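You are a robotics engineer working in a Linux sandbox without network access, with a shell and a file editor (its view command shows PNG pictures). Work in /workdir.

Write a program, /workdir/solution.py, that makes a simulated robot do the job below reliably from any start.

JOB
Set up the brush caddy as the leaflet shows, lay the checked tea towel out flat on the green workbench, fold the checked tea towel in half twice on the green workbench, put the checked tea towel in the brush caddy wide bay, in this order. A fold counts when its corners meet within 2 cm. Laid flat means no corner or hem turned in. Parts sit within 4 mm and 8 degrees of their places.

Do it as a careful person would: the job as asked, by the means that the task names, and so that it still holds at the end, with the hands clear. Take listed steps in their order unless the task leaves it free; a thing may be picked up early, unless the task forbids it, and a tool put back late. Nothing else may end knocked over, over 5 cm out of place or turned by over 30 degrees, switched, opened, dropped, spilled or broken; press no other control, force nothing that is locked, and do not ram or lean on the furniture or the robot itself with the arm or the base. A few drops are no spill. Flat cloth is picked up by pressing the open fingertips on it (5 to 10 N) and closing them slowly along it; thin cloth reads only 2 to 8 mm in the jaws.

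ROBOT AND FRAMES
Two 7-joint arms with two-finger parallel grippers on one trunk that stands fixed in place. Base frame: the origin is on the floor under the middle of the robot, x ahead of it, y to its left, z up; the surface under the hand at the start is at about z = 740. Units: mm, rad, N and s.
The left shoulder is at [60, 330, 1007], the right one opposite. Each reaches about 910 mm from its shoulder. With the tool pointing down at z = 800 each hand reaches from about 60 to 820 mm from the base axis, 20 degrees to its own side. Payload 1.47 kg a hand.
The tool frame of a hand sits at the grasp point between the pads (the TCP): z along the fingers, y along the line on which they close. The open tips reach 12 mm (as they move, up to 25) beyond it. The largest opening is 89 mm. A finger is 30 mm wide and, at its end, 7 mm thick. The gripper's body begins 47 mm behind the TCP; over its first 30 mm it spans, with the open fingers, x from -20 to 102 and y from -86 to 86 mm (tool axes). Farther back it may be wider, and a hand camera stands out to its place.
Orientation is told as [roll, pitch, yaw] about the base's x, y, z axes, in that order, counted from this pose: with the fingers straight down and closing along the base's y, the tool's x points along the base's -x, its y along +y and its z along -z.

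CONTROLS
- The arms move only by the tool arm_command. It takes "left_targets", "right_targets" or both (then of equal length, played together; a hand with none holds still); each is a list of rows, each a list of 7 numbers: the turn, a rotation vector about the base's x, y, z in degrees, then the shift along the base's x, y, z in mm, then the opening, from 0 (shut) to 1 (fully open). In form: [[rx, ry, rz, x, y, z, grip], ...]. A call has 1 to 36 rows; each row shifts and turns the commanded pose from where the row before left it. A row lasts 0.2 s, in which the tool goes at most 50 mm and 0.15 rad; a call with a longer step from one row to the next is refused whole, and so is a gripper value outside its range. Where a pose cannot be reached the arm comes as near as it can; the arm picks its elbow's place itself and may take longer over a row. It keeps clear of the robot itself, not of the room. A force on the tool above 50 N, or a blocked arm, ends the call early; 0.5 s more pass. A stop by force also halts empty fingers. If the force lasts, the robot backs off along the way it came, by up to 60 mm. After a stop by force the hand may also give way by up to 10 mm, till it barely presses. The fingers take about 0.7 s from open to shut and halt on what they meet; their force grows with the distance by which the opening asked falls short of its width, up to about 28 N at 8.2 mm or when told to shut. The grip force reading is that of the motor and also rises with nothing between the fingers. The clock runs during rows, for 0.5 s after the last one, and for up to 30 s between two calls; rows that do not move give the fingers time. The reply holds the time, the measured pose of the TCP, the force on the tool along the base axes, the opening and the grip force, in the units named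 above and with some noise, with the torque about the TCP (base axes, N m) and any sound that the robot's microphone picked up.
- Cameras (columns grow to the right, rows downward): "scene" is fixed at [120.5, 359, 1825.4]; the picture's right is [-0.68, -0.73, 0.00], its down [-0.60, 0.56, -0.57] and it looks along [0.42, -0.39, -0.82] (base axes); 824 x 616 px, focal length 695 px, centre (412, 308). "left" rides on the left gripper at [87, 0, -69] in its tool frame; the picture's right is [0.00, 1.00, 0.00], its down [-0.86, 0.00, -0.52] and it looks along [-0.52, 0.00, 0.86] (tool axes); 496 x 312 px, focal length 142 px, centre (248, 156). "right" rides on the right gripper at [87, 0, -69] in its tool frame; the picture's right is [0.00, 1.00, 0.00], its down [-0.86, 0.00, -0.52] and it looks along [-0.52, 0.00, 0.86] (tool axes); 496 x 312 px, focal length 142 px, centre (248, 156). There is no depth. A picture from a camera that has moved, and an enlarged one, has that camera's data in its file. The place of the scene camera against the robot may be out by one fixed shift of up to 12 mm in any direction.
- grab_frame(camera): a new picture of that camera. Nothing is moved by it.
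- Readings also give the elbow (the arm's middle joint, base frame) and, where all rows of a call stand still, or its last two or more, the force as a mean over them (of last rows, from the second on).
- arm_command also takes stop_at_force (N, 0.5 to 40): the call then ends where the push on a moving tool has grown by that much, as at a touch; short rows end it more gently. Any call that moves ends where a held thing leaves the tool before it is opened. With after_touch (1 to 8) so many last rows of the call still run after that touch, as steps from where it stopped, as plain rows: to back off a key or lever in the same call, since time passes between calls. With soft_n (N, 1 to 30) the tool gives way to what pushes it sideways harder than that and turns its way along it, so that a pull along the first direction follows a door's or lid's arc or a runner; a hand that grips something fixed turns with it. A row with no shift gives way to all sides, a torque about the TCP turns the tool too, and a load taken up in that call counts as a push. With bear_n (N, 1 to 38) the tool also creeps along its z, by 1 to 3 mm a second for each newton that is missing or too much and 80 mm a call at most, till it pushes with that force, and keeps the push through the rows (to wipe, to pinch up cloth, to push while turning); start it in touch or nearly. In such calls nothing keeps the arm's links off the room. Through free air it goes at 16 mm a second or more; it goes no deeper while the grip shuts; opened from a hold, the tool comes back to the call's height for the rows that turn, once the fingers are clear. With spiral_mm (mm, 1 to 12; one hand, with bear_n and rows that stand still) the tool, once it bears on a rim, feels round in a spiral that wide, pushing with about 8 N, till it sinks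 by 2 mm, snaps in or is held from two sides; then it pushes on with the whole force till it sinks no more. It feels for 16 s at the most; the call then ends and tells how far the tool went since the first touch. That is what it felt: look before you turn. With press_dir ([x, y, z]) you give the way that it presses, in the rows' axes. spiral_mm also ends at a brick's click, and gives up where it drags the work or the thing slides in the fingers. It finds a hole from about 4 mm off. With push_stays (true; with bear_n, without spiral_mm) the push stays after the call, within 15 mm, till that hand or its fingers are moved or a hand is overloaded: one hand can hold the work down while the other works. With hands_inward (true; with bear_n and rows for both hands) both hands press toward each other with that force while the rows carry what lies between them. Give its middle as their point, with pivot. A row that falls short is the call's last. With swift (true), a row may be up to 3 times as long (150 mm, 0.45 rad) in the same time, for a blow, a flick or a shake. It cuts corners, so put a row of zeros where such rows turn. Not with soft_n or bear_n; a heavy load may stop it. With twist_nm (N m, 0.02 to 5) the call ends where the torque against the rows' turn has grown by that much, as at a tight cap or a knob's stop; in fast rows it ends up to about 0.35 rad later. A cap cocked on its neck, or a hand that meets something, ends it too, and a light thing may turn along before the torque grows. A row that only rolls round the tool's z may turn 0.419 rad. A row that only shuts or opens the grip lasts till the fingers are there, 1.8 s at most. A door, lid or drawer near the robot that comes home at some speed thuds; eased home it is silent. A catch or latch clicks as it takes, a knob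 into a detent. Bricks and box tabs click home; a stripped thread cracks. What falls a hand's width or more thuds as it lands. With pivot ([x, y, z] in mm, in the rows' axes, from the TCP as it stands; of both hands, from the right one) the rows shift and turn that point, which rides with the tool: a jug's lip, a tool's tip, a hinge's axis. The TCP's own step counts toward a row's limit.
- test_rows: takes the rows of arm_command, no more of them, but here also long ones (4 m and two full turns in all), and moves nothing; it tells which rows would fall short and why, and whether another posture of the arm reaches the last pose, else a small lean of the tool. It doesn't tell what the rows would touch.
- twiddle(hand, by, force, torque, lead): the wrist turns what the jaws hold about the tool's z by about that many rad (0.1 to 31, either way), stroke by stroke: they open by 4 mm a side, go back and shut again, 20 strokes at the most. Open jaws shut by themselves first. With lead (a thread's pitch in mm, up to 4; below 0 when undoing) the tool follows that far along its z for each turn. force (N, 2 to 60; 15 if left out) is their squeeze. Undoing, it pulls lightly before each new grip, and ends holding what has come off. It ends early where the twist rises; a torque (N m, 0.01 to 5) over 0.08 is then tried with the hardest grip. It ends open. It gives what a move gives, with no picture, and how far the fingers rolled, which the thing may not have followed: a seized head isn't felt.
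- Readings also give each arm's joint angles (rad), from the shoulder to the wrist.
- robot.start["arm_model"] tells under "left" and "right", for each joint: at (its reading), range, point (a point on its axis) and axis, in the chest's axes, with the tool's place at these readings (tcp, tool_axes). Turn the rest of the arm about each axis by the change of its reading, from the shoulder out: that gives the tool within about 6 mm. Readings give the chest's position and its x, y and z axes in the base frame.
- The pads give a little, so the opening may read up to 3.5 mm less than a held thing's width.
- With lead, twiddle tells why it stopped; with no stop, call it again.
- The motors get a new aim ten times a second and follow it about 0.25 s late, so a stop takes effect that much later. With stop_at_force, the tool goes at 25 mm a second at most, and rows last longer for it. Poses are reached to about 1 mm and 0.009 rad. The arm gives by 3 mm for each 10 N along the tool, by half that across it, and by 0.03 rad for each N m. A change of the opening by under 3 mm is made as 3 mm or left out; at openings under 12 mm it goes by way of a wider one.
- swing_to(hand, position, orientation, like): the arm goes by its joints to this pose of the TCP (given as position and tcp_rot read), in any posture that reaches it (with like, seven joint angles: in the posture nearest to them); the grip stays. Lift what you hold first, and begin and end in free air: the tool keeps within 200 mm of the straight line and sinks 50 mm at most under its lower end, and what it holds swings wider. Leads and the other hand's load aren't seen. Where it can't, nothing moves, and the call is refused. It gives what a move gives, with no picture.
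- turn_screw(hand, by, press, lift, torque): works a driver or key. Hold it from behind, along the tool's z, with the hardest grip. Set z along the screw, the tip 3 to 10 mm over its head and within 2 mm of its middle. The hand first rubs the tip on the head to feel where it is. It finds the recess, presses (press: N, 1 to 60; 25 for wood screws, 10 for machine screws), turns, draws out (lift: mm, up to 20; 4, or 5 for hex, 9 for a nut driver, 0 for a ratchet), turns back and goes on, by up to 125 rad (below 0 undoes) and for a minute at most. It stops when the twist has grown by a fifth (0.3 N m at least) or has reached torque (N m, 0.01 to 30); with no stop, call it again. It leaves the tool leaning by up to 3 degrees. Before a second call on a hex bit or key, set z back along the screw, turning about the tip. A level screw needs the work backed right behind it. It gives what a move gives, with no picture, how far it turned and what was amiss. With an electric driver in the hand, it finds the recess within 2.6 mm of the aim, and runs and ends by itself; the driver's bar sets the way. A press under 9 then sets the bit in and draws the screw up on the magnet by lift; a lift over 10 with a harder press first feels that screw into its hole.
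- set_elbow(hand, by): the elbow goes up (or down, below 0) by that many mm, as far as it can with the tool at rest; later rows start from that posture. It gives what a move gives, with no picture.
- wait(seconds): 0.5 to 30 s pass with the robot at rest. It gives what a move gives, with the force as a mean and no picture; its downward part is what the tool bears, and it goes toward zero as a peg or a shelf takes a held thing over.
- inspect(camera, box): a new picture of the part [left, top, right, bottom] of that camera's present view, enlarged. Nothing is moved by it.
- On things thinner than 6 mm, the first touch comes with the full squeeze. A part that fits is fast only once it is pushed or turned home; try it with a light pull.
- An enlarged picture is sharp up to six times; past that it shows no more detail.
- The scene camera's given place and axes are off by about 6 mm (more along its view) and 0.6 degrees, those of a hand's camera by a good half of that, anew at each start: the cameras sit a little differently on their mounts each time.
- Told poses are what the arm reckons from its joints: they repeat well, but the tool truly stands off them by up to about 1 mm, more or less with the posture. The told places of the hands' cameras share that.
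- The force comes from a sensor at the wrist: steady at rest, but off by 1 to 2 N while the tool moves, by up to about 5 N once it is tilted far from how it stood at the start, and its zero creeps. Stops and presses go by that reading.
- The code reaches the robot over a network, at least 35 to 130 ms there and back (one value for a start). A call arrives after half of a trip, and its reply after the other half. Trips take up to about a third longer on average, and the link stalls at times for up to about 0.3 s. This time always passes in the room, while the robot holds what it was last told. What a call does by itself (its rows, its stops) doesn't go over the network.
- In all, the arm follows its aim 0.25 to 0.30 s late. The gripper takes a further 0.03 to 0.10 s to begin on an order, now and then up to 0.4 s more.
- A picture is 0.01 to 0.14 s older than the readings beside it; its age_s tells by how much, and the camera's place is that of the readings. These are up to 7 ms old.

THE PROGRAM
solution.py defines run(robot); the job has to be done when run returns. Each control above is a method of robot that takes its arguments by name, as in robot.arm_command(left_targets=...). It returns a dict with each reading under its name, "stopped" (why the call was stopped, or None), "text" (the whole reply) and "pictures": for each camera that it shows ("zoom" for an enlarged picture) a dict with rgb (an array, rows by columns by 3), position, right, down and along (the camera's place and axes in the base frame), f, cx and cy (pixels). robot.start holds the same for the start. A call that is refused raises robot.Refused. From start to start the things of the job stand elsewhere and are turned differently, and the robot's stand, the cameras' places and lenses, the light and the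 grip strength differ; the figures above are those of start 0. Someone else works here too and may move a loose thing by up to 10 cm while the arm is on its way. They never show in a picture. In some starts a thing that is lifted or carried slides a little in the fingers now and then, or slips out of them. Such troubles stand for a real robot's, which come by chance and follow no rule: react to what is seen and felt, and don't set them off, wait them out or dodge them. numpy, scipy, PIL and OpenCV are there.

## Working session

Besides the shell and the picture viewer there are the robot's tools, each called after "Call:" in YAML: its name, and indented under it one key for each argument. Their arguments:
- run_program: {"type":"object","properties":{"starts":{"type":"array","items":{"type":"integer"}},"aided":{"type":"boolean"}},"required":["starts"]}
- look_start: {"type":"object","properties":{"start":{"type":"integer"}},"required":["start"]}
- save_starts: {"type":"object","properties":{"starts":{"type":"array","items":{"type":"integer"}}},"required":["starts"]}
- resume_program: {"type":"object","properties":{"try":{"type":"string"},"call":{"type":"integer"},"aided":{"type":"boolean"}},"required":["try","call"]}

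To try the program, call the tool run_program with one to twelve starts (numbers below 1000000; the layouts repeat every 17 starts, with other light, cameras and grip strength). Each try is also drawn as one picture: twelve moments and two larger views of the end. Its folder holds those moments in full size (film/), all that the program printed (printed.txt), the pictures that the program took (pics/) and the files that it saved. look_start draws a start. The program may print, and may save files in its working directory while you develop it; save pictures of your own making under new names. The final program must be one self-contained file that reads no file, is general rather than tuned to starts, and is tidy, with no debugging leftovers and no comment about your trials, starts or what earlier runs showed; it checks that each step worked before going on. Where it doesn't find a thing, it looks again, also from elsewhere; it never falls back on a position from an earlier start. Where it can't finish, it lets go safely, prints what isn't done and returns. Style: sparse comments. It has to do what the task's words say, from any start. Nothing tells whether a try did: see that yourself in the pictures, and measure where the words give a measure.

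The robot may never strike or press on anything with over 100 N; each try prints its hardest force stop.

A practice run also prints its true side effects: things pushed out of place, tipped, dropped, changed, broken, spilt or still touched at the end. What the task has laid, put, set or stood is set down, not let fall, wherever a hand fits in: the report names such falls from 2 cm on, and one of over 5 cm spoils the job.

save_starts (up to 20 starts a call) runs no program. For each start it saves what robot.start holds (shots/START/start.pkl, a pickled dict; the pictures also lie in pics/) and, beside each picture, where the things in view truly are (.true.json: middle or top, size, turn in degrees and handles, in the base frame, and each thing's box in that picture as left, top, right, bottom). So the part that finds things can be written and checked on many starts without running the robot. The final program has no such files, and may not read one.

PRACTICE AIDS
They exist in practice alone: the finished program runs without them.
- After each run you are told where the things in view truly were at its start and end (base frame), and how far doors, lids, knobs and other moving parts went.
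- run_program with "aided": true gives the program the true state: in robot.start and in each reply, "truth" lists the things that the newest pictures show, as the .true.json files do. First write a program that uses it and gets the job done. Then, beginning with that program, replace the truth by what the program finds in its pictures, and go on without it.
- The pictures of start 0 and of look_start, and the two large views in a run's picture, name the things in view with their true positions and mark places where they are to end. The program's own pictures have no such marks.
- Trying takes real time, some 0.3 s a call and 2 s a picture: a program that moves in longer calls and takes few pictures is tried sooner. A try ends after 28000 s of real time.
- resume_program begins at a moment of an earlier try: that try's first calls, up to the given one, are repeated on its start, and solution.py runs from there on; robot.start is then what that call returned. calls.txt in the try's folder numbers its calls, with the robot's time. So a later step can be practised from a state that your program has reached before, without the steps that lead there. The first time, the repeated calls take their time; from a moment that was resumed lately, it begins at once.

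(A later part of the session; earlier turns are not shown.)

```bash
cd /workdir && cat src/00_head.py src/01_dev.py src/05_view.py src/10_kin.py src/20_motion.py
```

```text
"""Sets up the brush caddy, then spreads, folds and stows the tea towel. Units: mm, degrees, N."""
import copy

import cv2
import numpy as np
from scipy import ndimage
from scipy.optimize import least_squares
from scipy.spatial.transform import Rotation
from scipy.special import expit

UP = np.array([0.0, 0.0, 1.0])
TOOL_DOWN = np.diag([-1.0, 1.0, -1.0])
FULL_OPENING = 88.8
CAMERA = np.array([87.0, 0.0, -69.0])


class Failed(Exception):
    """A step that did not work."""


def norm(v):
    return float(np.linalg.norm(v))


def unit(v):
    v = np.asarray(v, float)
    return v / max(norm(v), 1e-9)


def at(xy, z):
    return np.array([xy[0], xy[1], z], float)


def heading(v):
    return float(np.degrees(np.arctan2(v[1], v[0])))


def direction(angle):
    return np.array([np.cos(np.radians(angle)), np.sin(np.radians(angle))])


def perp(v):
    return np.array([-v[1], v[0]])


def wrap(angle, period=360.0):
    return (angle + period / 2) % period - period / 2


def turn(axis, angle):
    return cv2.Rodrigues(unit(axis) * np.radians(angle))[0]


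def rotvec(R):
    return Rotation.from_matrix(R).as_rotvec()


def tool(yaw, pitch=0.0, roll=0.0):
    """Fingers down, the camera behind them as seen along yaw; pitch swings the tips forward, roll to the left."""
    return turn(UP, yaw) @ turn([0, 1, 0], -pitch) @ turn([1, 0, 0], roll) @ TOOL_DOWN


def split_pose(R):
    """An orientation as a lean of the fingers from the vertical (rotation vector) and a yaw."""
    axis = np.cross(-UP, R[:, 2])
    lean = unit(axis) * np.arctan2(norm(axis), -R[2, 2])
    return lean, heading(-(cv2.Rodrigues(-lean)[0] @ R)[:, 0])


def join_pose(lean, yaw):
    return cv2.Rodrigues(np.asarray(lean, float))[0] @ tool(yaw)


import time, pickle, json  # DEV
T0 = time.time()  # DEV
LOG = open("log.txt", "a")  # DEV
TRUTH = {}  # DEV
COUNT = [0]  # DEV
def log(*a):  # DEV
    print(*[np.round(x, 1).tolist() if isinstance(x, np.ndarray) else (round(float(x), 2) if isinstance(x, (float, np.floating)) else x) for x in a], file=LOG, flush=True)  # DEV
def log_reply(r, rows, options):  # DEV
    extra = [l for l in r["text"].split("\n") if not l.startswith(("left_", "right_", "chest", "clock", "head")) and "joints allow" not in l]  # DEV
    for h in rows:  # DEV
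        s = h.side  # DEV
        log("   .", r["clock"], "rt%d" % (time.time() - T0), s[0], len(rows[h]), r[s + "_position"], "y%.0f l%.0f j3 %.1f" % (split_pose(h.R)[1], np.degrees(norm(split_pose(h.R)[0])), h.q[2]), "F", r[s + "_wrist_force"], "g", r[s + "_opening"], r[s + "_grip_force"], options or "", " | ".join(extra)[:300])  # DEV
def note_truth(reply, data, camera, rig):  # DEV
    COUNT[0] += 1  # DEV
    if "truth" in reply:  # DEV
        TRUTH["all"] = reply["truth"]  # DEV
        for t in reply["truth"]: TRUTH[t["name"]] = t  # DEV
    with open("views.pkl", "ab") as f:  # DEV
        pickle.dump(dict(n=COUNT[0], camera=camera, data={k: v for k, v in data.items() if k != "rgb"}, truth=reply.get("truth"), clock=rig.reply["clock"], tag=TRUTH.get("tag"), mount=rig.hands[camera].lens.error.copy() if camera in rig.hands else None, state={k: v for k, v in rig.reply.items() if k.startswith(("left_", "right_"))}), f)  # DEV
def true_towel():  # DEV
    t = TRUTH.get("checked tea towel")  # DEV
    if t is None: return None, 0  # DEV
    C = np.array(t["own_corners"])  # DEV
    log("TOWEL", C.astype(int).tolist(), t["lies_open"], t["top_z"], np.linalg.norm(C - np.roll(C, -1, 0), axis=1).round())  # DEV
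    return C, t["lies_open"]  # DEV
def draw_cloth(cl, C=None, label="", marks=()):  # DEV
    im = np.uint8(cl.plan.rgb[..., ::-1]).copy(); px = lambda xy: tuple(int(round(a)) for a in (cl.plan.origin - xy[:2])[::-1])  # DEV
    if cl.found:  # DEV
        for p in cl.outline[::4]: cv2.circle(im, px(p), 0, (0, 0, 0), 1)  # DEV
        for c in cl.corners:  # DEV
            for h in c.hems: cv2.line(im, px(c.tip), px(c.tip + h * 28), (0, 255, 0) if c.score > -0.3 else (0, 128, 255), 1)  # DEV
            cv2.putText(im, "%.1f" % c.score, px(c.tip - c.inward * 22 + [-5, 15]), 0, 0.6, (0, 255, 255), 2)  # DEV
    if C is not None:  # DEV
        for k, c in enumerate(C): cv2.circle(im, px(c), 4, (0, 0, 255), 1); cv2.putText(im, str(k), px(c + [0, -5, 0]), 0, 0.6, (0, 0, 255), 2)  # DEV
    for m in marks: cv2.drawMarker(im, px(m), (255, 0, 255), 0, 14, 2)  # DEV
    cv2.putText(im, label, (5, im.shape[0] - 8), 0, 0.7, (0, 255, 255), 2)  # DEV
    return im  # DEV
SHOTS = [0]  # DEV
def note_cloth(cl, label=""):  # DEV
    C, o = true_towel(); SHOTS[0] += 1  # DEV
    cv2.imwrite("plan%02d.png" % SHOTS[0], np.uint8(cl.plan.rgb[..., ::-1])); json.dump(dict(origin=cl.plan.origin.tolist(), truth=TRUTH.get("checked tea towel"), label=TRUTH.get("label", "")), open("plan%02d.json" % SHOTS[0], "w"))  # DEV
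    cv2.imwrite("top%02d.png" % SHOTS[0], draw_cloth(cl, C, "%s %.2f %s" % (TRUTH.get("label", ""), o, label + (" a%.2f" % (cl.area / 87500) if cl.found else ""))))  # DEV
def note_air(self):  # DEV
    self.rig.picture("right"); log("AIR", self.left.p, self.right.p, self.left.opening, self.right.opening); true_towel()  # DEV
def true_miss(thing):  # DEV
    same = [t for t in TRUTH.get("all") or [] if t["name"].replace(" stencil", "").replace("caddy handle", "handle") == thing.name]  # DEV
    c = thing.centre + (45 * UP if thing.name == "handle" else 0)  # DEV
    if not same: return "?"  # DEV
    t = min(same, key=lambda t: norm(c - t["centre"]))  # DEV
    return "miss %s tilt %s yaw %s" % (np.round(c - t["centre"], 1).tolist(), t.get("tilt"), t.get("yaw"))  # DEV
def note(**k):  # DEV
    with open("notes.pkl", "ab") as f: pickle.dump(dict(n=COUNT[0], **{a: (b.__dict__ if hasattr(b, "__dict__") else b) for a, b in k.items()}), f)  # DEV
def which():  # DEV
    import os  # DEV
    return int(os.getcwd().split("start")[-1])  # DEV
def save_state(scene, room):  # DEV
    d = dict(lens={s: h.lens.__dict__ for s, h in scene.rig.hands.items()}, front=scene.front, left_edge=scene.left_edge, moved=room.moved, things={n: getattr(scene, n) and getattr(scene, n).__dict__ for n in ("caddy", "board", "leaflet")}, calls=None)  # DEV
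    pickle.dump(d, open("/workdir/tmp/state_%d.pkl" % which(), "wb")); log("SAVED at clock", scene.rig.reply["clock"])  # DEV
def load_state(robot):  # DEV
    d = pickle.load(open("/workdir/tmp/state_%d.pkl" % which(), "rb")); rig = Rig(robot); scene = Scene(rig); room = Room(scene)  # DEV
    for s, h in rig.hands.items(): h.lens.__dict__.update(d["lens"][s])  # DEV
    scene.front, scene.left_edge, room.moved, scene.calibrated, scene.surveys = d["front"], d["left_edge"], d["moved"], set(rig.hands.values()), 1  # DEV
    for n, kind in (("caddy", Caddy), ("board", Board), ("leaflet", Leaflet)):  # DEV
        t = d["things"][n]; setattr(scene, n, t and kind(*t["xy"], t["yaw"], t["rise"]))  # DEV
    return rig, scene, room  # DEV
# ---------------------------------------------------------------- pictures

class Lens:
    """What is learnt about a hand camera: how it truly sits (a turn and a shift in its own axes) and its colour cast."""

    def __init__(self):
        self.error = np.zeros(6)
        self.cast = np.zeros(2)


def lookup(image, pixels):
    flat = np.float32(pixels).reshape(-1, 2)
    padded = np.vstack([flat, np.zeros((512 - len(flat) % 512, 2), np.float32)]).reshape(-1, 512, 2)
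    values = cv2.remap(image, padded, None, cv2.INTER_LINEAR, borderMode=cv2.BORDER_REPLICATE)
    return values.reshape(-1, *image.shape[2:])[:len(flat)].reshape(pixels.shape[:-1] + image.shape[2:])


class View:
    """A picture with the geometry of its camera."""

    def __init__(self, data, lens=None):
        self.rgb = np.ascontiguousarray(data["rgb"])
        self.smooth = cv2.GaussianBlur(np.float32(self.rgb), (0, 0), 0.8)
        self.level = cv2.blur(self.smooth, (9, 9)) + 8
        self.height, self.width = self.rgb.shape[:2]
        self.f, self.centre = float(data["f"]), np.array([data["cx"], data["cy"]], float) - 0.5
        u, _, vt = np.linalg.svd(np.array([data["right"], data["down"], data["along"]], float).T)
        self.told = np.array(data["position"], float), u @ vt
        self.lens = lens or Lens()
        self.maps, self.hidden = {}, None

    @property
    def eye(self):
        return self.told[0] + self.told[1] @ self.lens.error[3:]

    @property
    def axes(self):
        return self.told[1] @ cv2.Rodrigues(self.lens.error[:3])[0]

    def project(self, points):
        local = (np.asarray(points, float) - self.eye) @ self.axes
        return self.centre + self.f * local[..., :2] / np.maximum(local[..., 2:], 1.0)

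    def inside(self, pixels, margin=0.0):
        u, v = pixels[..., 0], pixels[..., 1]
        framed = (u >= margin) & (v >= margin) & (u <= self.width - 1 - margin) & (v <= self.height - 1 - margin)
        return framed if self.hidden is None else framed & (lookup(self.hidden, pixels) == 0)

    def without(self, bodies):
        """The view less what is behind the bodies, each a convex set of points."""
        view = copy.copy(self)
        view.hidden = np.zeros((self.height, self.width), np.uint8) if self.hidden is None else self.hidden.copy()
        for points in bodies:
            ahead = points[(points - self.eye) @ self.axes[:, 2] > 15]
            if len(ahead) > 2:
                cv2.fillConvexPoly(view.hidden, cv2.convexHull(np.int32(self.project(ahead))), 1)
        return view

    def across(self, points, tangents):
        """Where contour points appear, and a step of one millimetre across the contour, to its left."""
        pixels = self.project(points)
        along = self.project(points + tangents) - pixels
        scale = self.f / np.maximum((points - self.eye) @ self.axes[:, 2], 1.0)
        return pixels, along[:, ::-1] * [1, -1] * (scale / (np.linalg.norm(along, axis=1) + 1e-9))[:, None]

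    def contrast(self, pixels, steps, signs, level):
        """The step in colour over each point; with a sign, only a step to brighter or darker on the left counts."""
        steps = steps * (np.maximum(0.5 * np.linalg.norm(steps, axis=-1), 1.3) / np.linalg.norm(steps, axis=-1))[..., None]
        change = (lookup(self.smooth, pixels + steps) - lookup(self.smooth, pixels - steps)) / level
        grey = change.mean(-1)
        plain = np.sqrt(grey ** 2 + 4 * ((change - grey[..., None]) ** 2).mean(-1))
        return np.where(signs == 0, plain, signs * grey) * self.inside(pixels, 3)

    def edges(self, points, tangents, signs, reach):
        """The strongest edge within reach of each contour point: its pixel, the step across it and a weight."""
        pixels, steps = self.across(points, tangents)
        offsets = np.linspace(-reach, reach, 25)
        strength = self.contrast(pixels[:, None] + offsets[:, None] * steps[:, None], steps[:, None], signs[:, None],
                                 lookup(self.level, pixels)[:, None])
        inner = strength[:, 1:-1]
        peaks = np.where((inner >= strength[:, :-2]) & (inner >= strength[:, 2:]), np.maximum(inner, 0), 0)
        k = 1 + np.argmax(np.sqrt(peaks) * (1 - 0.5 * (offsets[1:-1] / reach) ** 2), axis=1)
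        a, b, c = (strength[np.arange(len(k)), k + i] for i in (-1, 0, 1))
        shift = offsets[k] + np.clip((a - c) / np.minimum(a - 2 * b + c, -1e-6) / 2, -0.5, 0.5) * reach / 12
        weights = np.clip((peaks[np.arange(len(k)), k - 1] - 0.05) / 0.12, 0, 1)
        return pixels + shift[:, None] * steps, steps / (steps ** 2).sum(1, keepdims=True), weights


def arc(centre, u, v, radius, start, end, n, sign=0):
    """A contour round centre from u toward v, as points, tangents and the sign of its contrast."""
    angles = np.radians(start + (end - start) * (np.arange(n) + 0.5) / n)[:, None]
    return (centre + radius * (np.cos(angles) * u + np.sin(angles) * v),
            np.cos(angles) * v - np.sin(angles) * u, np.full(n, sign))


def ring(centre, radius, n=24, sign=0):
    return arc(centre, *np.eye(3)[:2], radius, 0, 360, n, sign)


def line(a, b, n, sign=0):
    return a + np.outer((np.arange(n) + 0.5) / n, b - a), np.tile(unit(b - a), (n, 1)), np.full(n, sign)


def joined(*contours):
    return tuple(np.concatenate(parts) for parts in zip(*contours))


def slide(views, contours, guess, reach):
    """The guess shifted in its first two values to where its contours meet the most edge."""
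    shifts = np.stack(np.meshgrid(*[np.arange(-reach, reach + 0.1, 1.0)] * 2), -1).reshape(-1, 2)
    score = np.zeros(len(shifts))
    for view in views:
        points, tangents, signs = contours(guess, view)
        pixels = view.project(points + np.c_[shifts, np.zeros(len(shifts))][:, None])
        strength = view.contrast(pixels, view.across(points, tangents)[1], signs, lookup(view.level, pixels))
        score += np.clip(strength, -0.2, 0.35).sum(1)
    return np.r_[guess[:2] + shifts[score.argmax()], guess[2:]]


def refine(views, contours, guess, spread, reaches=(3.0, 1.8, 1.2)):
    """Fits the values behind contours(values, view) to the edges; returns them and the share of points that agree."""
    values = guess = np.array(guess, float)
    spread = np.array(spread, float)

    def misses(x):
        shapes = [contours(x, view)[0] for view in views]
        return np.concatenate([((view.project(points) - pixels) * steps).sum(1)
                               for view, points, (pixels, steps, _) in zip(views, shapes, found)])

    for reach in reaches:
        found = [view.edges(*contours(values, view), reach) for view in views]
        weights = np.concatenate([w for *_, w in found])
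        for _ in range(4):
            miss = misses(values)
            J = np.stack([(misses(values + step) - miss) / 0.01 for step in np.diag(spread) * 0.01], 1)
            w = weights / (1 + (miss / (reach / 3)) ** 2) / 0.5
            values = values - spread * np.linalg.solve(J.T @ (J * w[:, None]) + np.eye(len(values)),
                                                       J.T @ (w * miss) + (values - guess) / spread)
    agree = (weights * (np.abs(misses(values)) < 0.7)).sum()
    seen = sum(view.inside(view.project(contours(values, view)[0]), 3).sum() for view in views)
    return values, agree / max(seen, len(weights) / 3)


# ---------------------------------------------------------------- kinematics

JOINT_ROOM = np.array([0.2, 0.2, 0.2, 0.62, 0.3, 0.2, 0.2])


class Chain:
    """Forward and inverse kinematics of one arm, in the base frame."""

    def __init__(self, start, side):
        model = start["arm_model"][side]
        axes, origin = np.array(start["chest axes"]).T, np.array(start["chest position"])
        self.zero = np.array(model["at"])
        self.low, self.high = np.array(model["range"]).T
        self.points = np.array(model["point"]) @ axes.T + origin
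        self.axes = np.array([unit(a) for a in model["axis"]]) @ axes.T
        self.tcp = axes @ np.array(model["tcp"]) + origin
        self.frame = axes @ np.array(model["tool_axes"]).T
        self.shoulder = self.points[0]
        self.sign = np.sign(self.axes[0][2])

    def forward(self, q):
        R, t = np.eye(3), np.zeros(3)
        points, axes = np.zeros((7, 3)), np.zeros((7, 3))
        for i in range(7):
            points[i], axes[i] = R @ self.points[i] + t, R @ self.axes[i]
            step = cv2.Rodrigues(axes[i] * (q[i] - self.zero[i]))[0]
            R, t = step @ R, step @ (t - points[i]) + points[i]
        return R @ self.tcp + t, R @ self.frame, points, axes

    def track(self, q, p, R, rounds=40, swivel=0.0):
        """Joint angles near q for a pose, with the elbow kept up; None if it is out of reach."""
        q = np.array(q, float)
        for n in range(rounds):
            now, frame, points, axes = self.forward(q)
            error = np.r_[(p - now) / 300, cv2.Rodrigues(R @ frame.T)[0].ravel()]
            if n > 2 and norm(error) < 0.003:
                return q
            J = np.vstack([np.cross(axes, now - points).T / 300, axes.T])
            inverse = J.T @ np.linalg.inv(J @ J.T + 1e-3 * np.eye(6))
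            step = inverse @ error
            if n < 6:
                step -= (np.eye(7) - inverse @ J)[:, 2] * 0.4 * (q[2] - swivel)
            q += step * min(1.0, 0.4 / max(np.abs(step).max(), 1e-9))
        return None

    def posture(self, p, R, swivel=0.0):
        """The elbow-up posture for a pose, whatever the joint limits; None if it is out of reach."""
        q = np.array([self.sign * np.radians(heading(p - self.shoulder)), 0.0, 0, 1.7, 0, 1.2, 0])
        q[6] -= self.sign * np.radians(wrap(split_pose(R)[1] - split_pose(self.forward(q)[1])[1]))
        q = self.track(q, p, R, 60, swivel)
        if q is not None:
            q[[4, 6]] = wrap(q[[4, 6]], 2 * np.pi)
        return q

    def solve(self, p, R, swivel=0.0):
        """The same, but only if it leaves every joint some room."""
        q = self.posture(np.asarray(p, float), R, swivel)
        if q is None or np.any(q < self.low + JOINT_ROOM) or np.any(q > self.high - np.minimum(JOINT_ROOM, 0.3)):
            return None
        return q


# ---------------------------------------------------------------- motion

class Hand:
    """One arm with its gripper and camera."""

    def __init__(self, rig, side):
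        self.rig, self.side = rig, side
        self.chain = Chain(rig.reply, side)
        self.grip = FULL_OPENING if self.opening > 85 else self.opening
        self.grip = 0.0 if self.read("grip_force") > 15 else self.grip  # DEV
        self.lens = Lens()

    def read(self, name):
        return self.rig.reply[f"{self.side}_{name}"]

    @property
    def p(self):
        return np.array(self.read("position"), float)

    @property
    def R(self):
        return Rotation.from_euler("xyz", self.read("tcp_rot")).as_matrix() @ TOOL_DOWN

    @property
    def yaw(self):
        return split_pose(self.R)[1]

    @property
    def q(self):
        return np.array(self.read("joint angles"), float)

    @property
    def opening(self):
        return float(self.read("opening"))

    @property
    def force(self):
        return np.array(self.rig.reply.get(f"{self.side}_mean force", self.read("wrist_force")), float)

    @property
    def moment(self):
        return np.array(self.read("moment"), float)

    def bearing(self, p):
        return heading(np.asarray(p)[:2] - self.chain.shoulder[:2])

    def reaches(self, p, R):
        return self.chain.solve(np.asarray(p, float), R) is not None

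    def leaning(self, p, R, pivot, rise=0.0):
        """The pose leant about a pivot just enough to reach it, and that much higher."""
        axis = at(-perp(direction(self.bearing(pivot))), 0)
        far = norm(pivot[:2] - self.chain.shoulder[:2]) > 450
        for angle in range(0, 67, 3) if far else range(0, -31, -3):
            lean = turn(axis, angle)
            pose = pivot + lean @ (p - pivot), lean @ R
            if self.reaches(*pose) and (not rise or self.reaches(pose[0] + rise * UP, pose[1])):
                break
        return pose

    def pose(self, p, yaw, rise=0.0):
        """A pose at p with the fingers as nearly down as the arm's reach allows."""
        p = np.asarray(p, float)
        return self.leaning(p, tool(yaw), p, rise)

    def farthest(self, y, z, yaw):
        """The largest x that the hand reaches at y and z."""
        x = 760.0
        while x > 300 and not self.reaches(*self.pose([x, y, z], yaw)):
            x -= 20
        return x

    def allows(self, p, yaw):
        """The yaw nearest to the one given that the wrist can take at p."""
        off = wrap(yaw - self.bearing(p))
        return yaw - off + np.copysign(max(abs(off), 24), off)

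    def leg(self, start, end, q, speed, spin):
        """Poses along a straight line, turning the way round that the wrist allows."""
        (p0, R0), (p1, R1) = start, end
        (lean0, yaw0), (lean1, yaw1) = split_pose(R0), split_pose(R1)
        short = wrap(yaw1 - yaw0)
        best = None
        for swing in (short, short - np.copysign(360, short)):
            angle = abs(swing) + np.degrees(norm(lean1 - lean0))
            n = max(1, int(np.ceil(max(norm(p1 - p0) / speed, angle / spin) - 1e-6)))
            poses = [(p0 + (p1 - p0) * s, join_pose(lean0 + (lean1 - lean0) * s, yaw0 + swing * s))
                     for s in np.arange(1, n + 1) / n]
            now, slack = q, 1.0
            for pose in poses:
                after = self.chain.track(now, *pose)
                now = now if after is None else after
                slack = min(slack, np.pi - 0.09 - np.abs(now[[4, 6]]).max())
            if best is None or slack > max(best[0] + 0.05, -0.02):
                best = slack, poses, now
            if slack > -0.02:
                break
        return best[1], best[2]

    def path(self, *stops, speed=45.0, spin=8.0):
        """The poses, row by row, through the stops: points, or (point, orientation) pairs."""
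        poses, q = [(self.p, self.R)], self.chain.posture(self.p, self.R)
        if q is None:
            q = self.q
        q[6] = self.q[6] + wrap(q[6] - self.q[6], 2 * np.pi)
        for stop in stops:
            p, R = stop if isinstance(stop, tuple) else (stop, poses[-1][1])
            more, q = self.leg(poses[-1], (np.asarray(p, float), R), q, speed, spin)
            poses += more
        return poses

    def rows(self, *stops, speed=45.0, spin=8.0, grip=None):
        if grip is not None:
            self.grip = grip
        poses = self.path(*stops, speed=speed, spin=spin)
        return [self.row(b[0] - a[0], np.degrees(rotvec(b[1] @ a[1].T))) for a, b in zip(poses, poses[1:])]

    def row(self, shift=(0, 0, 0), spin=(0, 0, 0)):
        return [*map(float, spin), *map(float, shift), float(np.clip(self.grip / FULL_OPENING, 0, 1))]

    def play(self, rows, **options):
        return self.rig.play({self: rows}, **options)

    def move(self, *stops, speed=45.0, spin=8.0, grip=None, **options):
        return self.play(self.rows(*stops, speed=speed, spin=spin, grip=grip), **options)

    def travel(self, p, R):
        """Goes to a pose in free air, by a swing of the whole arm where straight rows will not do."""
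        self.move((p, R))
        if abs(self.q[2]) > 0.6:
            self.raise_elbow()
        if not self.is_at(p, R):
            self.move((p, R))
        if not self.is_at(p, R):
            self.move(self.leaning(at(self.p, max(self.p[2], BENCH + 280)), self.R, self.p))
            self.swing(*self.leaning(at(p, max(p[2], BENCH + 280)), R, p))
            self.move((p, R))
        if not self.is_at(p, R):
            raise Failed(f"the {self.side} hand did not get to its place")

    def raise_elbow(self):
        try:
            self.rig.reply = self.rig.robot.set_elbow(hand=self.side, by=200)
        except self.rig.robot.Refused as e:
            log("elbow refused", e)  # DEV
            return
        log_reply(self.rig.reply, {self: []}, {"elbow": self.q.tolist()})  # DEV

    def is_at(self, p, R):
        return norm(self.p - p) < 5 and norm(rotvec(R @ self.R.T)) < 0.06

    def swing(self, p, R, swivel=0.0):
        """Goes through free air into the elbow-up posture for a pose."""
        like = self.chain.solve(p, R, swivel)
        like = self.chain.solve(p, R) if like is None else like
        if like is None:
            return False
        try:
            self.rig.reply = self.rig.robot.swing_to(
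                hand=self.side, position=[float(x) for x in p], like=[float(x) for x in like],
                orientation=[float(x) for x in Rotation.from_matrix(R @ TOOL_DOWN).as_euler("xyz")])
        except self.rig.robot.Refused as e:
            log("swing refused", e)  # DEV
            return False
        log_reply(self.rig.reply, {self: []}, {"swing": self.q.tolist()})  # DEV
        return True

    def shift(self, by, speed=45.0, **options):
        n = max(1, int(np.ceil(norm(by) / speed)))
        return self.play([self.row(np.asarray(by, float) / n)] * n, **options)

    def grip_rows(self, opening, steps=1):
        rows = []
        for self.grip in np.linspace(min(self.grip, self.opening) if opening < self.grip else self.opening,
                                     opening, steps + 1)[1:]:
            rows.append(self.row())
        return rows

    def set_grip(self, opening, steps=1):
        return self.play(self.grip_rows(opening, steps) + [self.row()])

    def picture(self, box=None):
        return self.rig.picture(self.side, box)


class Rig:
    """The robot with its latest readings."""

    def __init__(self, robot):
        self.robot, self.reply = robot, robot.start
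        self.left, self.right = Hand(self, "left"), Hand(self, "right")
        self.hands = {"left": self.left, "right": self.right}

    def play(self, rows, **options):
        """Plays the rows of one or both hands; returns why they were cut short, if they were."""
        n = max(len(r) for r in rows.values())
        rows = {hand: r + [hand.row()] * (n - len(r)) for hand, r in rows.items()}
        for i in range(0, n, 36):
            self.reply = self.robot.arm_command(**{f"{h.side}_targets": r[i:i + 36] for h, r in rows.items()}, **options)
            log_reply(self.reply, rows, options)  # DEV
            if self.reply["stopped"]:
                return self.reply["stopped"]
        return None

    def together(self, *stops, speed=40.0, **options):
        """Takes both hands through stops, each a pair (left, right) of (point, yaw); they lean as their reach needs."""
        hands = self.left, self.right
        rows, poses = {h: [] for h in hands}, [(h.p, h.R) for h in hands]
        now = [(p, split_pose(R)[1]) for p, R in poses]
        for stop in stops:
            pieces = int(np.ceil(max(norm(b[0] - a[0]) for a, b in zip(now, stop)) / (3 * speed) + 1e-6))
            for s in np.arange(1, pieces + 1) / pieces:
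                goals = [h.pose(a[0] + s * (b[0] - a[0]), a[1] + s * wrap(b[1] - a[1])) for h, a, b in zip(hands, now, stop)]
                steps = [(b[0] - a[0], np.degrees(rotvec(b[1] @ a[1].T))) for a, b in zip(poses, goals)]
                n = int(np.ceil(max(max(norm(shift) / speed, norm(spin) / 8, 0.5) for shift, spin in steps)))
                for hand, (shift, spin) in zip(hands, steps):
                    rows[hand] += [hand.row(shift / n, spin / n)] * n
                poses = goals
            now = stop
        stopped = self.play(rows, **options)
        return not stopped and all(norm(h.p - pose[0]) < 15 for h, pose in zip(hands, poses))

    def wait(self, seconds=0.5):
        self.reply = self.robot.wait(seconds=seconds)

    def picture(self, camera, box=None):
        if box is None:
            reply = self.robot.grab_frame(camera=camera)
        else:
            reply = self.robot.inspect(camera=camera, box=[int(b) for b in box])
        data = reply["pictures"][camera if box is None else "zoom"]
        note_truth(reply, data, camera, self)  # DEV
        return View(data, self.hands[camera].lens if camera in self.hands else None)
```

```bash
cd /workdir && cat src/30_seen.py src/40_vantage.py src/45_scene.py src/50_grasp.py src/57_room.py
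```

```text
# ---------------------------------------------------------------- colours and searching

COLOURS = ("blue", "yellow", "red", "green", "pale", "brown", "bench", "wood", "busy")


def chroma(rgb):
    """Greenness and blueness, which hardly change with the light."""
    r, g, b = np.moveaxis(np.log(rgb + 6), -1, 0)
    return g - (r + b) / 2, b - r


def bench_cast(views):
    green, blue = chroma(np.concatenate([view.smooth[::4, ::4] for view in views]))
    bench = (green > 0.6 * np.percentile(green, 75)) & (blue > -0.5)
    return np.array([np.median(green[bench]), np.median(blue[bench])])


def colours(view):
    """How much each pixel looks like each of COLOURS; they are judged against the colour of the bench."""
    if "colours" not in view.maps:
        g, b = (channel - cast for channel, cast in zip(chroma(view.smooth), view.lens.cast))
        warm = expit((-g - 0.08) / 0.02) * expit((g + 0.3) / 0.03)
        lush = expit((g - 0.12 * b - 0.085) / 0.02)
        grey = view.smooth.mean(-1)
        busy = cv2.blur(np.abs(grey - cv2.blur(grey, (5, 5))), (5, 5)) / view.level.mean(-1)
        view.maps["colours"] = np.float32(np.dstack([
            expit((b - 2 * g - 0.45) / 0.08),
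            expit((g + 0.02) / 0.04) * expit((-b - 1.05) / 0.1),
            expit((-g - 0.33) / 0.035) * expit((-b - 0.9) / 0.1),
            lush * expit((b + 0.85) / 0.08),
            warm * expit((b + 0.88) / 0.05) * expit(-b / 0.08),
            warm * expit((-b - 0.82) / 0.05),
            (1 - lush) * expit((g + 0.085) / 0.015) * expit((0.6 - np.abs(b)) / 0.08),
            warm * expit((-b - 0.1) / 0.08),
            np.minimum(busy / 0.12, 1)]))
    return view.maps["colours"]


class Space:
    """Level sections through the room: the colours that several pictures agree on at each point."""
    STEP = 3.0

    def __init__(self, views, low, high):
        self.views, self.low, self.levels = views, np.array(low, float), {}
        self.xy = np.stack(np.meshgrid(*(np.arange(a, b, self.STEP) for a, b in zip(low, high)), indexing="ij"), -1)
        self.allowed = np.ones(self.xy.shape[:2], bool)

    def within(self, allowed):
        space = copy.copy(self)
        space.allowed = self.allowed & allowed
        return space

    def level(self, z):
        z = round(z / 4) * 4
        if z not in self.levels:
            points = np.dstack([self.xy, np.full(self.xy.shape[:2], z)])
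            total, count = np.zeros(points.shape[:2] + (len(COLOURS),), np.float32), np.zeros(points.shape[:2])
            for view in self.views:
                pixels = view.project(points)
                seen = view.inside(pixels)
                total[seen] += lookup(colours(view), pixels[seen])
                count += seen
            self.levels[z] = np.moveaxis(total / np.float32(np.maximum(count, 1.2))[..., None], -1, 0).copy()
        return self.levels[z]

    def match(self, groups, yaws, count=1, apart=20.0):
        """The best places (score, x, y, yaw) for groups of samples (colour, points); "not " turns a colour round."""
        shape = np.array(self.xy.shape[:2])
        best, best_yaw = np.zeros(shape, np.float32), np.zeros(shape)
        for yaw in yaws:
            score = np.float32(self.allowed)
            for colour, points in groups:
                total = np.zeros(shape, np.float32)
                for point in np.asarray(points, float) @ turn(UP, yaw).T:
                    shift = np.round(point[:2] / self.STEP).astype(int)
                    a, b = np.maximum(shift, 0), np.maximum(np.minimum(shape + shift, shape), np.maximum(shift, 0))
                    c, d = a - shift, b - shift
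                    section = self.level(point[2])[COLOURS.index(colour.split()[-1])]
                    total[c[0]:d[0], c[1]:d[1]] += section[a[0]:b[0], a[1]:b[1]]
                score *= 1 - total / len(points) if colour.startswith("not ") else total / len(points)
            best_yaw[score > best] = yaw
            best = np.maximum(best, score)
        found = []
        for _ in range(count):
            k = np.unravel_index(best.argmax(), best.shape)
            found.append((float(best[k]), *self.xy[k], best_yaw[k]))
            best[np.linalg.norm(self.xy - self.xy[k], axis=-1) < apart] = 0
        return found


def grid(us, vs, zs):
    return np.stack(np.meshgrid(us, vs, zs), -1).reshape(-1, 3).astype(float)


def circle(radius, z, n=8):
    return ring(z * UP, radius, n)[0]


# ---------------------------------------------------------------- taking pictures

CAMERA_AXES = np.array([[0.0, 1, 0], [-0.857, 0, -0.515], [-0.515, 0, 0.857]])
CRUISE = BENCH + 225


def zoom(hand, points, margin=25.0):
    """An enlarged picture that holds the points."""
    whole = hand.rig.robot.start["pictures"][hand.side]
    size = np.array(whole["rgb"].shape[1::-1])
    local = ((np.array(points) - hand.p) @ hand.R - CAMERA) @ CAMERA_AXES.T
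    depth = np.maximum(local[:, 2:], 30)
    pixels, room = size / 2 + whole["f"] * local[:, :2] / depth, margin * whole["f"] / depth
    low, high = (pixels - room).min(0), (pixels + room).max(0)
    box = size * np.clip(((high - low) / size).max(), 0.2, 1)
    corner = np.clip((low + high - box) / 2, 0, size - box)
    return hand.picture([*corner, *(corner + box)])


def panorama(hand):
    """Four pictures that cover what the fingers leave free."""
    return [hand.picture([u, v, u + 149, v + 94]) for u in (100, 247) for v in (0, 90)]


def eye_at(eye, R):
    return np.asarray(eye, float) - R @ CAMERA, R


def look_down(hand, target, distance, yaw, slant=0):
    """Takes the camera over the target, slanted as little from the given slant as its reach needs."""
    axis = at(-perp(direction(hand.bearing(target))), 0)
    for angle in sorted(range(-30, 55, 6), key=lambda a: abs(a - slant)):
        lean = turn(axis, angle)
        p, R = eye_at(target + lean @ UP * distance, lean @ tool(yaw, -10))
        p[2] = max(p[2], CRUISE)
        if hand.reaches(p, R):
            return hand.travel(p, R)
    raise Failed("the camera cannot get there")


def calibrate(hand, caddy, far_views):
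    """Learns how the camera sits from pictures of the caddy's holes and pegs; returns the caddy."""
    lens, rims = hand.lens, joined(Caddy.HOLE_RIMS, Caddy.PEG_RIMS)
    target, views, marks = caddy.point([95, 0, 25]), [], []
    for off, slant in ((90, 0), (180, 0), (180, 24), (270, 0)):
        look_down(hand, target, 260, hand.bearing(target) + off, slant)
        views.append(zoom(hand, caddy.point(grid([45, 150], [-90, 90], 25)), 8))
        x = slide(views[-1:], lambda x, view: Caddy(*x).carry(rims), np.r_[caddy.xy, caddy.yaw], 14)
        marks.append(views[-1].project(Caddy(*x).point(rims[0])))

    def contours(x, view):
        lens.error = x[4:]
        return Caddy(*x[:4]).carry(rims)

    def misses(x):
        shapes = [contours(x, view)[0] for view in views]
        return np.r_[np.ravel([view.project(points) - mark for view, points, mark in zip(views, shapes, marks)]) / 15,
                     (x - guess) / spread]

    guess = np.r_[caddy.xy, caddy.yaw, 0, lens.error]
    spread = np.r_[20, 20, 5, 1, [0.006] * 3, [3.5] * 3]
    x, _ = refine(views, contours, least_squares(misses, guess, x_scale=spread).x, spread, (3, 3, 2, 1.2))
    x, _ = refine(views + far_views, contours, x, spread, (4, 3, 2, 1.2))
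    x, share = refine(views, contours, x, spread / 1000, (1.2,))
    log("CAL", hand.side, x[:4], np.degrees(x[4:7]) * 10, x[7:], share)  # DEV
    lens.error = x[4:] if share > 0.6 else guess[4:]
    if share <= 0.6:
        raise Failed("the caddy is not where it was seen")
    return Caddy(*x[:4])


# ---------------------------------------------------------------- the scene

class Scene:
    """Where the things are, as last seen."""
    LOW, HIGH = (170, -680), (900, 380)

    def __init__(self, rig):
        self.rig = rig
        self.caddy = self.board = self.leaflet = self.heap = None
        self.front = self.left_edge = None
        self.loose, self.doubted = [], []
        self.calibrated = set()
        self.surveys = 0

    def park(self, hand):
        p = hand.chain.shoulder + [300, np.sign(hand.chain.shoulder[1]) * 110, 90]
        if norm(hand.p - p) > 20:
            hand.move(hand.leaning(at(hand.p, max(hand.p[2], CRUISE)), hand.R, hand.p))
            hand.travel(p, tool(hand.bearing(p) + 180))

    def use(self, hand):
        self.park(self.rig.left if hand is self.rig.right else self.rig.right)
        return hand

    def wide_views(self):
        """Pictures of the bench from several places, a little different each time."""
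        left, right = self.rig.left, self.rig.right
        jog = at(35 * direction(137 * self.surveys), 0) * (self.surveys > 0)
        self.surveys += 1
        views = {left: [], right: []}
        TRUTH["tag"] = "wide"  # DEV
        for hand, eye, R in ((left, (520, 130, 470), tool(180, -15)), (right, (470, -330, 470), tool(180, -13)),
                             (right, (520, -330, 470), tool(180, -42)), (right, (290, -70, 400), tool(-20, 10))):
            self.use(hand).travel(*hand.leaning(*eye_at(eye + BENCH * UP + jog, R), eye + BENCH * UP))
            views[hand] += panorama(hand) if R[2, 2] < -0.9 else [hand.picture([100, 0, 396, 186])]
        TRUTH["tag"] = ""  # DEV
        for hand in views:
            hand.lens.cast = bench_cast(views[hand])
        return views

    def find(self, kind, space, least):
        fits = [(score, *thing.fitted(space.views)) for score, thing in kind.candidates(space, 3) if score > least]
        if not fits:
            return None
        score, thing, share = max(fits, key=lambda fit: fit[0] * (fit[2] + 0.1))
        log("FIND", kind.__name__, score, share, thing.xy, thing.yaw)  # DEV
        return thing

    def survey(self):
        """Finds everything but the small parts; returns what it saw."""
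        views = self.wide_views()
        every = sum(views.values(), [])
        self.caddy = self.find(Caddy, Space(every, self.LOW, self.HIGH), 0.2)
        if self.caddy is None:
            raise Failed("the caddy is not to be seen")
        for hand in (self.rig.right, self.rig.left):
            if hand not in self.calibrated:
                self.caddy = calibrate(self.use(hand), self.caddy, views[hand])
                self.calibrated.add(hand)
        space = self.on_bench(Space(every, self.LOW, self.HIGH))
        self.caddy = self.caddy.fitted(every, 2.0, 1.0, 0.3)[0] if self.surveys > 1 else self.caddy
        self.board = self.find(Board, space.within(~self.caddy.covers(space.xy, 30)), 0.12) or self.board
        behind = (self.board or self.caddy).xy[0] + 50
        self.leaflet = self.find(Leaflet, Space(every, (behind, -800), (1000, 330)), 0.3) or self.leaflet
        plan = Plan(views[self.rig.right][:4], (220, -750), (730, 50), BENCH + 10)
        self.heap = Cloth(plan, ~np.any([thing.covers(plan.xy, 12) for thing in self.furniture()], 0))
        return space

    def on_bench(self, space):
        """Finds the bench's front and left edges; returns the space over it."""
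        labels, _ = ndimage.label(ndimage.binary_opening(space.level(BENCH)[COLOURS.index("bench")] > 0.5, iterations=4))
        sizes = np.bincount(labels.ravel())
        sizes[0] = 0
        x, y = space.xy[sizes[labels] > sizes.max() / 8].T
        self.front, self.left_edge = np.percentile(x, 0.3) + 1, np.percentile(y, 99.7) - 3
        log("BENCH", self.front, self.left_edge)  # DEV
        return space.within((space.xy[..., 0] > self.front) & (space.xy[..., 1] < self.left_edge))

    def furniture(self):
        return [thing for thing in (self.caddy, self.board, self.leaflet) if thing]

    def obstacles(self):
        """The blocks of the furniture, with the caddy set up."""
        return np.array([b for thing in self.furniture() + [part.standing(self.caddy, foot) for part, foot, _ in STEPS]
                         for b in thing.blocks()])

    def floor(self, point):
        for thing in (self.caddy, self.board):
            if thing and thing.covers(point):
                return BENCH + thing.SOLID[0][4]
        return BENCH

    def settled(self, rod):
        """The rod set level on what is under it, if it is nearly so."""
        axis = UP if rod.upright else at(rod.axis, 0)
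        level = rod.placed(rod.centre + (self.floor(rod.centre) - rod.floor) * UP, axis)
        return level if norm(level.centre - rod.centre) < 8 and norm(level.axis - rod.axis) < 0.15 else rod

    def is_doubted(self, part):
        return any(norm(centre - part.centre) < 8 for centre in self.doubted)

    def find_parts(self, space, kind, count, taken):
        """The likeliest parts of a kind that are not where other things are."""
        if kind is HANDLE:
            handle = self.find(Handle, space, 0.1)
            if handle:
                handle.rise = self.floor(handle.centre) - BENCH
            return [handle.fitted(space.views, 2.0)[0]] if handle else []
        hidden = (35 if kind.length > 100 else 0, 0)
        fits = [rod.fitted(space.views, hidden=hidden if rod.upright else (0, 0)) for rod in kind.candidates(space, count + 2)]
        found = []
        for rod, sure in sorted(fits, key=lambda fit: self.is_doubted(fit[0]) - fit[1]):
            printed = self.leaflet and self.leaflet.covers(rod.centre, -5)
            others = np.array([b for other in found + taken for b in other.blocks()]).reshape(-1, 9)
            if sure > 0.15 and not printed and clearance(np.linspace(rod.foot, rod.head, 9), others) > 0:
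                found.append(self.settled(rod))
                log("PART", kind.name, sure, rod.centre, rod.axis * 100, true_miss(found[-1]))  # DEV
        return found[:count]

    def blocks(self, things):
        """The obstacles that the furniture, the towel and the given things make."""
        blocks = [b for thing in self.furniture() + things for b in thing.blocks()]
        if self.heap.found:
            inside = ndimage.distance_transform_edt(self.heap.mask)[::12, ::12]
            for xy, depth in zip(self.heap.plan.xy[::12, ::12][inside > 4], inside[inside > 4]):
                if all(clearance(at(xy, BENCH)[None], np.array(rod.blocks())) > 8 for rod in self.loose if not rod.upright):
                    blocks.append(block(xy, (0, 0), BENCH + min(depth, 35), radius=4))
        return np.array(blocks)


# ---------------------------------------------------------------- planning grasps

SPARE = 12.0
HOVER = 48.0


def gripper_parts(opening):
    """Points on the two fingers, on the body and wrist, and on the camera, in the tool frame."""
    half = opening / 2
    profile = np.vstack([[(half, TIP), (half + 7, TIP), (half + 7, 14), (half + 13, 12), (half + 13, 0)],
                         np.linspace((half + 13, -18), (52 + 0.43 * opening, -40 - 0.26 * opening), 6)])
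    fingers = [np.array([(x, side * y, z) for x in (-15, -5, 5, 15) for y, z in profile]) for side in (-1, 1)]
    across = np.linspace(-53, 53, 10)
    body = np.vstack([grid(np.linspace(-28, 28, 6), across, -47), grid([-31, 31], across, -59),
                      grid([-38, 38], across, np.arange(-71, -140, -13)), *[circle(50, z, 20) for z in range(-150, -250, -16)]])
    camera = np.vstack([grid(np.linspace(38, 102, 7), np.linspace(-25, 25, 5), -55), grid(102, [-25, -12, 0, 12, 25], [-70, -85])])
    return *fingers, body, camera


def gripper(opening):
    return np.vstack(gripper_parts(opening))


def close_view(hand, points, margin=25.0):
    """An enlarged picture that holds the points, less what the gripper itself hides."""
    *fingers, body, _ = gripper_parts(hand.opening)
    own = [finger[finger[:, 2] > -35] for finger in fingers] + [body[body[:, 2] > -60]]
    return zoom(hand, points, margin).without([hand.p + part @ hand.R.T for part in own])


def clearance(points, blocks):
    """The least distance between a set of points and the blocks."""
    offset = points[..., None, :2] - blocks[:, :2]
    ahead = offset[..., 0] * blocks[:, 4] + offset[..., 1] * blocks[:, 5]
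    along = np.abs(ahead) - blocks[:, 2]
    across = np.abs(offset[..., 1] * blocks[:, 4] - offset[..., 0] * blocks[:, 5]) - blocks[:, 3]
    flat = np.hypot(np.maximum(along, 0), np.maximum(across, 0)) + np.minimum(np.maximum(along, across), 0) - blocks[:, 6]
    over = (points[..., None, 2] - blocks[:, 7] - ahead * blocks[:, 8]) / np.hypot(1, blocks[:, 8])
    gaps = np.where((flat > 0) & (over > 0), np.hypot(flat, over), np.maximum(flat, over))
    return gaps.min((-1, -2), initial=100)


def posed(points, poses):
    return np.array([p + points @ R.T for p, R in poses])


def carry(hand, goal, blocks, load=np.zeros((0, 3))):
    """Up, across and down to a pose, as low as the things on the way allow."""
    points, best = np.vstack([gripper(hand.opening if len(load) else hand.grip), load]), None
    foot = load[np.argmin(load @ hand.R[2])] if len(load) else np.zeros(3)
    for z in np.arange(BENCH + 110, BENCH + 330, 20):
        tops = [(p, R) if p[2] >= z else hand.leaning(at(p, z), R, at(p, z) + R @ foot) for p, R in ((hand.p, hand.R), goal)]
        across = hand.path(*tops, speed=15, spin=5)[len(hand.path(tops[0], speed=15, spin=5)) - 1:]
        gap = clearance(posed(points, across), blocks[blocks[:, 7] > z - 190]).min()
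        if best is None or gap > best[0] + 1:
            best = gap, tops
        if gap > 14:
            break
    log("CARRY", z, best[0])  # DEV
    if norm(best[1][0][0] - hand.p) > 2:
        hand.move(best[1][0])
    hand.travel(*best[1][1])
    hand.move(goal, speed=30)


def stances(thing, hold, blocks, picking=False):
    """The poses with which the open gripper can have a hold on a thing, each with a cost, the roomiest first."""
    poses = [(thing.centre + frame @ hold[1], frame @ hold[2]) for frame in thing.frames()]
    points = posed(gripper(thing.width + SPARE), poses)
    near = np.linalg.norm(blocks[:, :2] - thing.centre[:2], axis=1) < 260 + blocks[:, 2:4].max(1)
    gaps = clearance(points, blocks[near & (blocks[:, 7] > max(thing.floor + 1, points[..., 2].min() - 11))])
    eyes = posed(CAMERA[None], poses) + HOVER * UP
    sights = clearance(eyes + (thing.centre + (thing.centre[2] - thing.floor) / 2 * UP - eyes) * np.linspace(0.2, 0.9, 12)[:, None],
                       blocks[near]) if picking else np.full(len(poses), 100)
    found = [(max(0, 11 - gap) ** 2 / 8 + 4 * (sight < 3), pose)
             for gap, sight, pose, low in zip(gaps, sights, poses, points[..., 2].min(1))
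             if gap > 2 and low > thing.floor + 2 and pose[1][2, 2] < (-0.68 if thing.upright else -0.5)]
    return sorted(found, key=lambda stance: stance[0])


def best_stance(hand, found, rise, blocks):
    """The cheapest of the stances that a hand can take and rise from."""
    def cost(stance):
        p, R = stance[1]
        return (stance[0] + ((norm(p[:2] - hand.chain.shoulder[:2]) - 470) / 170) ** 2
                + (wrap(split_pose(R)[1] - hand.bearing(p) + 180) / 140) ** 2)

    for stance in sorted(found, key=cost):
        p, R = stance[1]
        if abs(wrap(split_pose(R)[1] - hand.bearing(p))) < 12 or norm(p - 250 * R[:, 2] - hand.chain.shoulder) > 760:
            continue
        q = hand.chain.solve(p + rise * UP, R)
        q = hand.chain.solve(p, R) if q is not None else None
        if q is not None and abs(q[5]) > 0.25:
            joints = hand.chain.forward(q)[2]
            if clearance(np.linspace(joints[3], joints[5], 8), blocks) > 65:
                return cost(stance) + 10 * max(0, 0.7 - q[5]), stance[1]
    return np.inf, None


class Move:
    """Which hand takes a part where, and with what poses."""

    def __init__(self, cost, hand, part, pick, goal, place):
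        self.cost, self.hand, self.part, self.pick, self.goal, self.place = cost, hand, part, pick, goal, place

    def carried(self):
        """The part where the hand holds it now."""
        R = self.hand.R @ self.pick[1].T
        return self.part.moved(self.hand.p - R @ self.pick[0], R)

    def load(self):
        """Points on the held part, in the tool frame."""
        return (self.part.hull() - self.pick[0]) @ self.pick[1]


def plan_move(hands, part, goal, depth, blocks):
    """The cheapest way to take a part to a goal that is entered from depth above; None if there is none."""
    best = None
    for hold in sorted(part.holds(), key=lambda hold: hold[0]):
        if best and hold[0] + 1 > best.cost:
            break
        places = stances(goal, hold, blocks)
        picks = places and stances(part, hold, blocks, True)
        if not picks or best and hold[0] + picks[0][0] + places[0][0] + 1 > best.cost:
            continue
        for hand in hands:
            first, pick = best_stance(hand, picks, HOVER, blocks)
            second, place = best_stance(hand, places if pick else [], max(HOVER, depth + SPARE), blocks)
            if place and (best is None or hold[0] + first + second < best.cost):
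                best = Move(hold[0] + first + second, hand, part, pick, goal, place)
    return best


# ---------------------------------------------------------------- making room

class Room:
    """Slides the caddy and the board to the left, to make room for the towel, and back again."""
    SIDE = -190.0
    # Where each is gripped, the tool's yaw against its own and the width between the fingers.
    HOLDS = {"caddy": ((-153, 0, 14 + TIP), 90, 4), "board": ((-50, 14, 16 + TIP), 180, 34)}

    def __init__(self, scene):
        self.scene = scene
        self.moved = dict.fromkeys(self.HOLDS, 0.0)

    def find(self, name):
        scene = self.scene
        for _ in range(3):
            thing, hand = getattr(scene, name), scene.use(scene.rig.right)
            if thing:
                look_down(hand, thing.point([0, 0, 0]), 330, hand.bearing(thing.xy) + 180)
                view = close_view(hand, thing.point(grid([-155, 155], [-80, 80], 20)), 20)
                seen, share = thing.fitted([view], 8.0, 2.0, 0.5)
                log("ROOM", name, share, seen.xy, seen.yaw, seen.xy - thing.xy)  # DEV
                if share > 0.28:
                    setattr(scene, name, seen)
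                    return seen
            scene.survey()
        raise Failed(f"the {name} is not to be seen")

    def slide(self, name, thing, by):
        local, yaw, width = self.HOLDS[name]
        p = thing.point(local)
        poses = [(hand, tool(thing.yaw + yaw + flip)) for hand in self.scene.rig.hands.values() for flip in (0, 180)]
        others = np.array([b for other in self.scene.furniture() if other is not thing for b in other.blocks()]
                          + [block(self.scene.caddy.point([95, 0, 0]), (55, 95), BENCH + 155, self.scene.caddy.yaw)])
        poses = [(hand, R) for hand, R in poses if abs(wrap(split_pose(R)[1] - hand.bearing(p))) > 35
                 and all(hand.reaches(p + shift, R) for shift in ([0, by, 0], [0, by, 150], [0, 0, 150], [0, 0, 0]))]
        if not poses:
            raise Failed(f"the {name} is out of reach")
        hand, R = max(poses, key=lambda pose: min(clearance(p + gripper(width + 20) @ pose[1].T, others), 30)
                      - abs(norm(p[:2] - pose[0].chain.shoulder[:2]) - 450) / 20)
        self.scene.use(hand).move(hand.leaning(at(hand.p, max(hand.p[2], CRUISE)), hand.R, hand.p), grip=width + 20)
        hand.travel(*hand.leaning(at(p, CRUISE), R, p))
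        hand.move((p + 40 * UP, R))
        if not hand.move(p, stop_at_force=4):
            hand.set_grip(max(width - 9, 0))
            if width - 4 < hand.opening < width + 4:
                hand.shift([0, by, 0], speed=12)
                self.moved[name] += hand.p[1] - p[1]
                thing.xy = thing.xy + (hand.p - p)[:2]
            hand.set_grip(width + 20, 2)
        hand.move(hand.p + 50 * UP, hand.leaning(at(hand.p, CRUISE), R, hand.p))

    def arrange(self, wanted):
        for name in self.HOLDS:
            for _ in range(4):
                thing = self.find(name)
                by = wanted(name, thing)
                if abs(by) < 12:
                    break
                self.slide(name, thing, by)
            else:
                raise Failed(f"the {name} does not move")

    def make(self):
        def wanted(name, thing):
            u, v, du, dv, _ = thing.SOLID[0]
            ys = thing.point(grid([-du, du], [-dv, dv], 0))[:, 1]
            return max(min(self.SIDE + 50 * (name == "caddy") - ys.min(), self.scene.left_edge - 8 - ys.max()), 0)

        self.arrange(wanted)

    def restore(self):
        self.arrange(lambda name, thing: -self.moved[name])
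```

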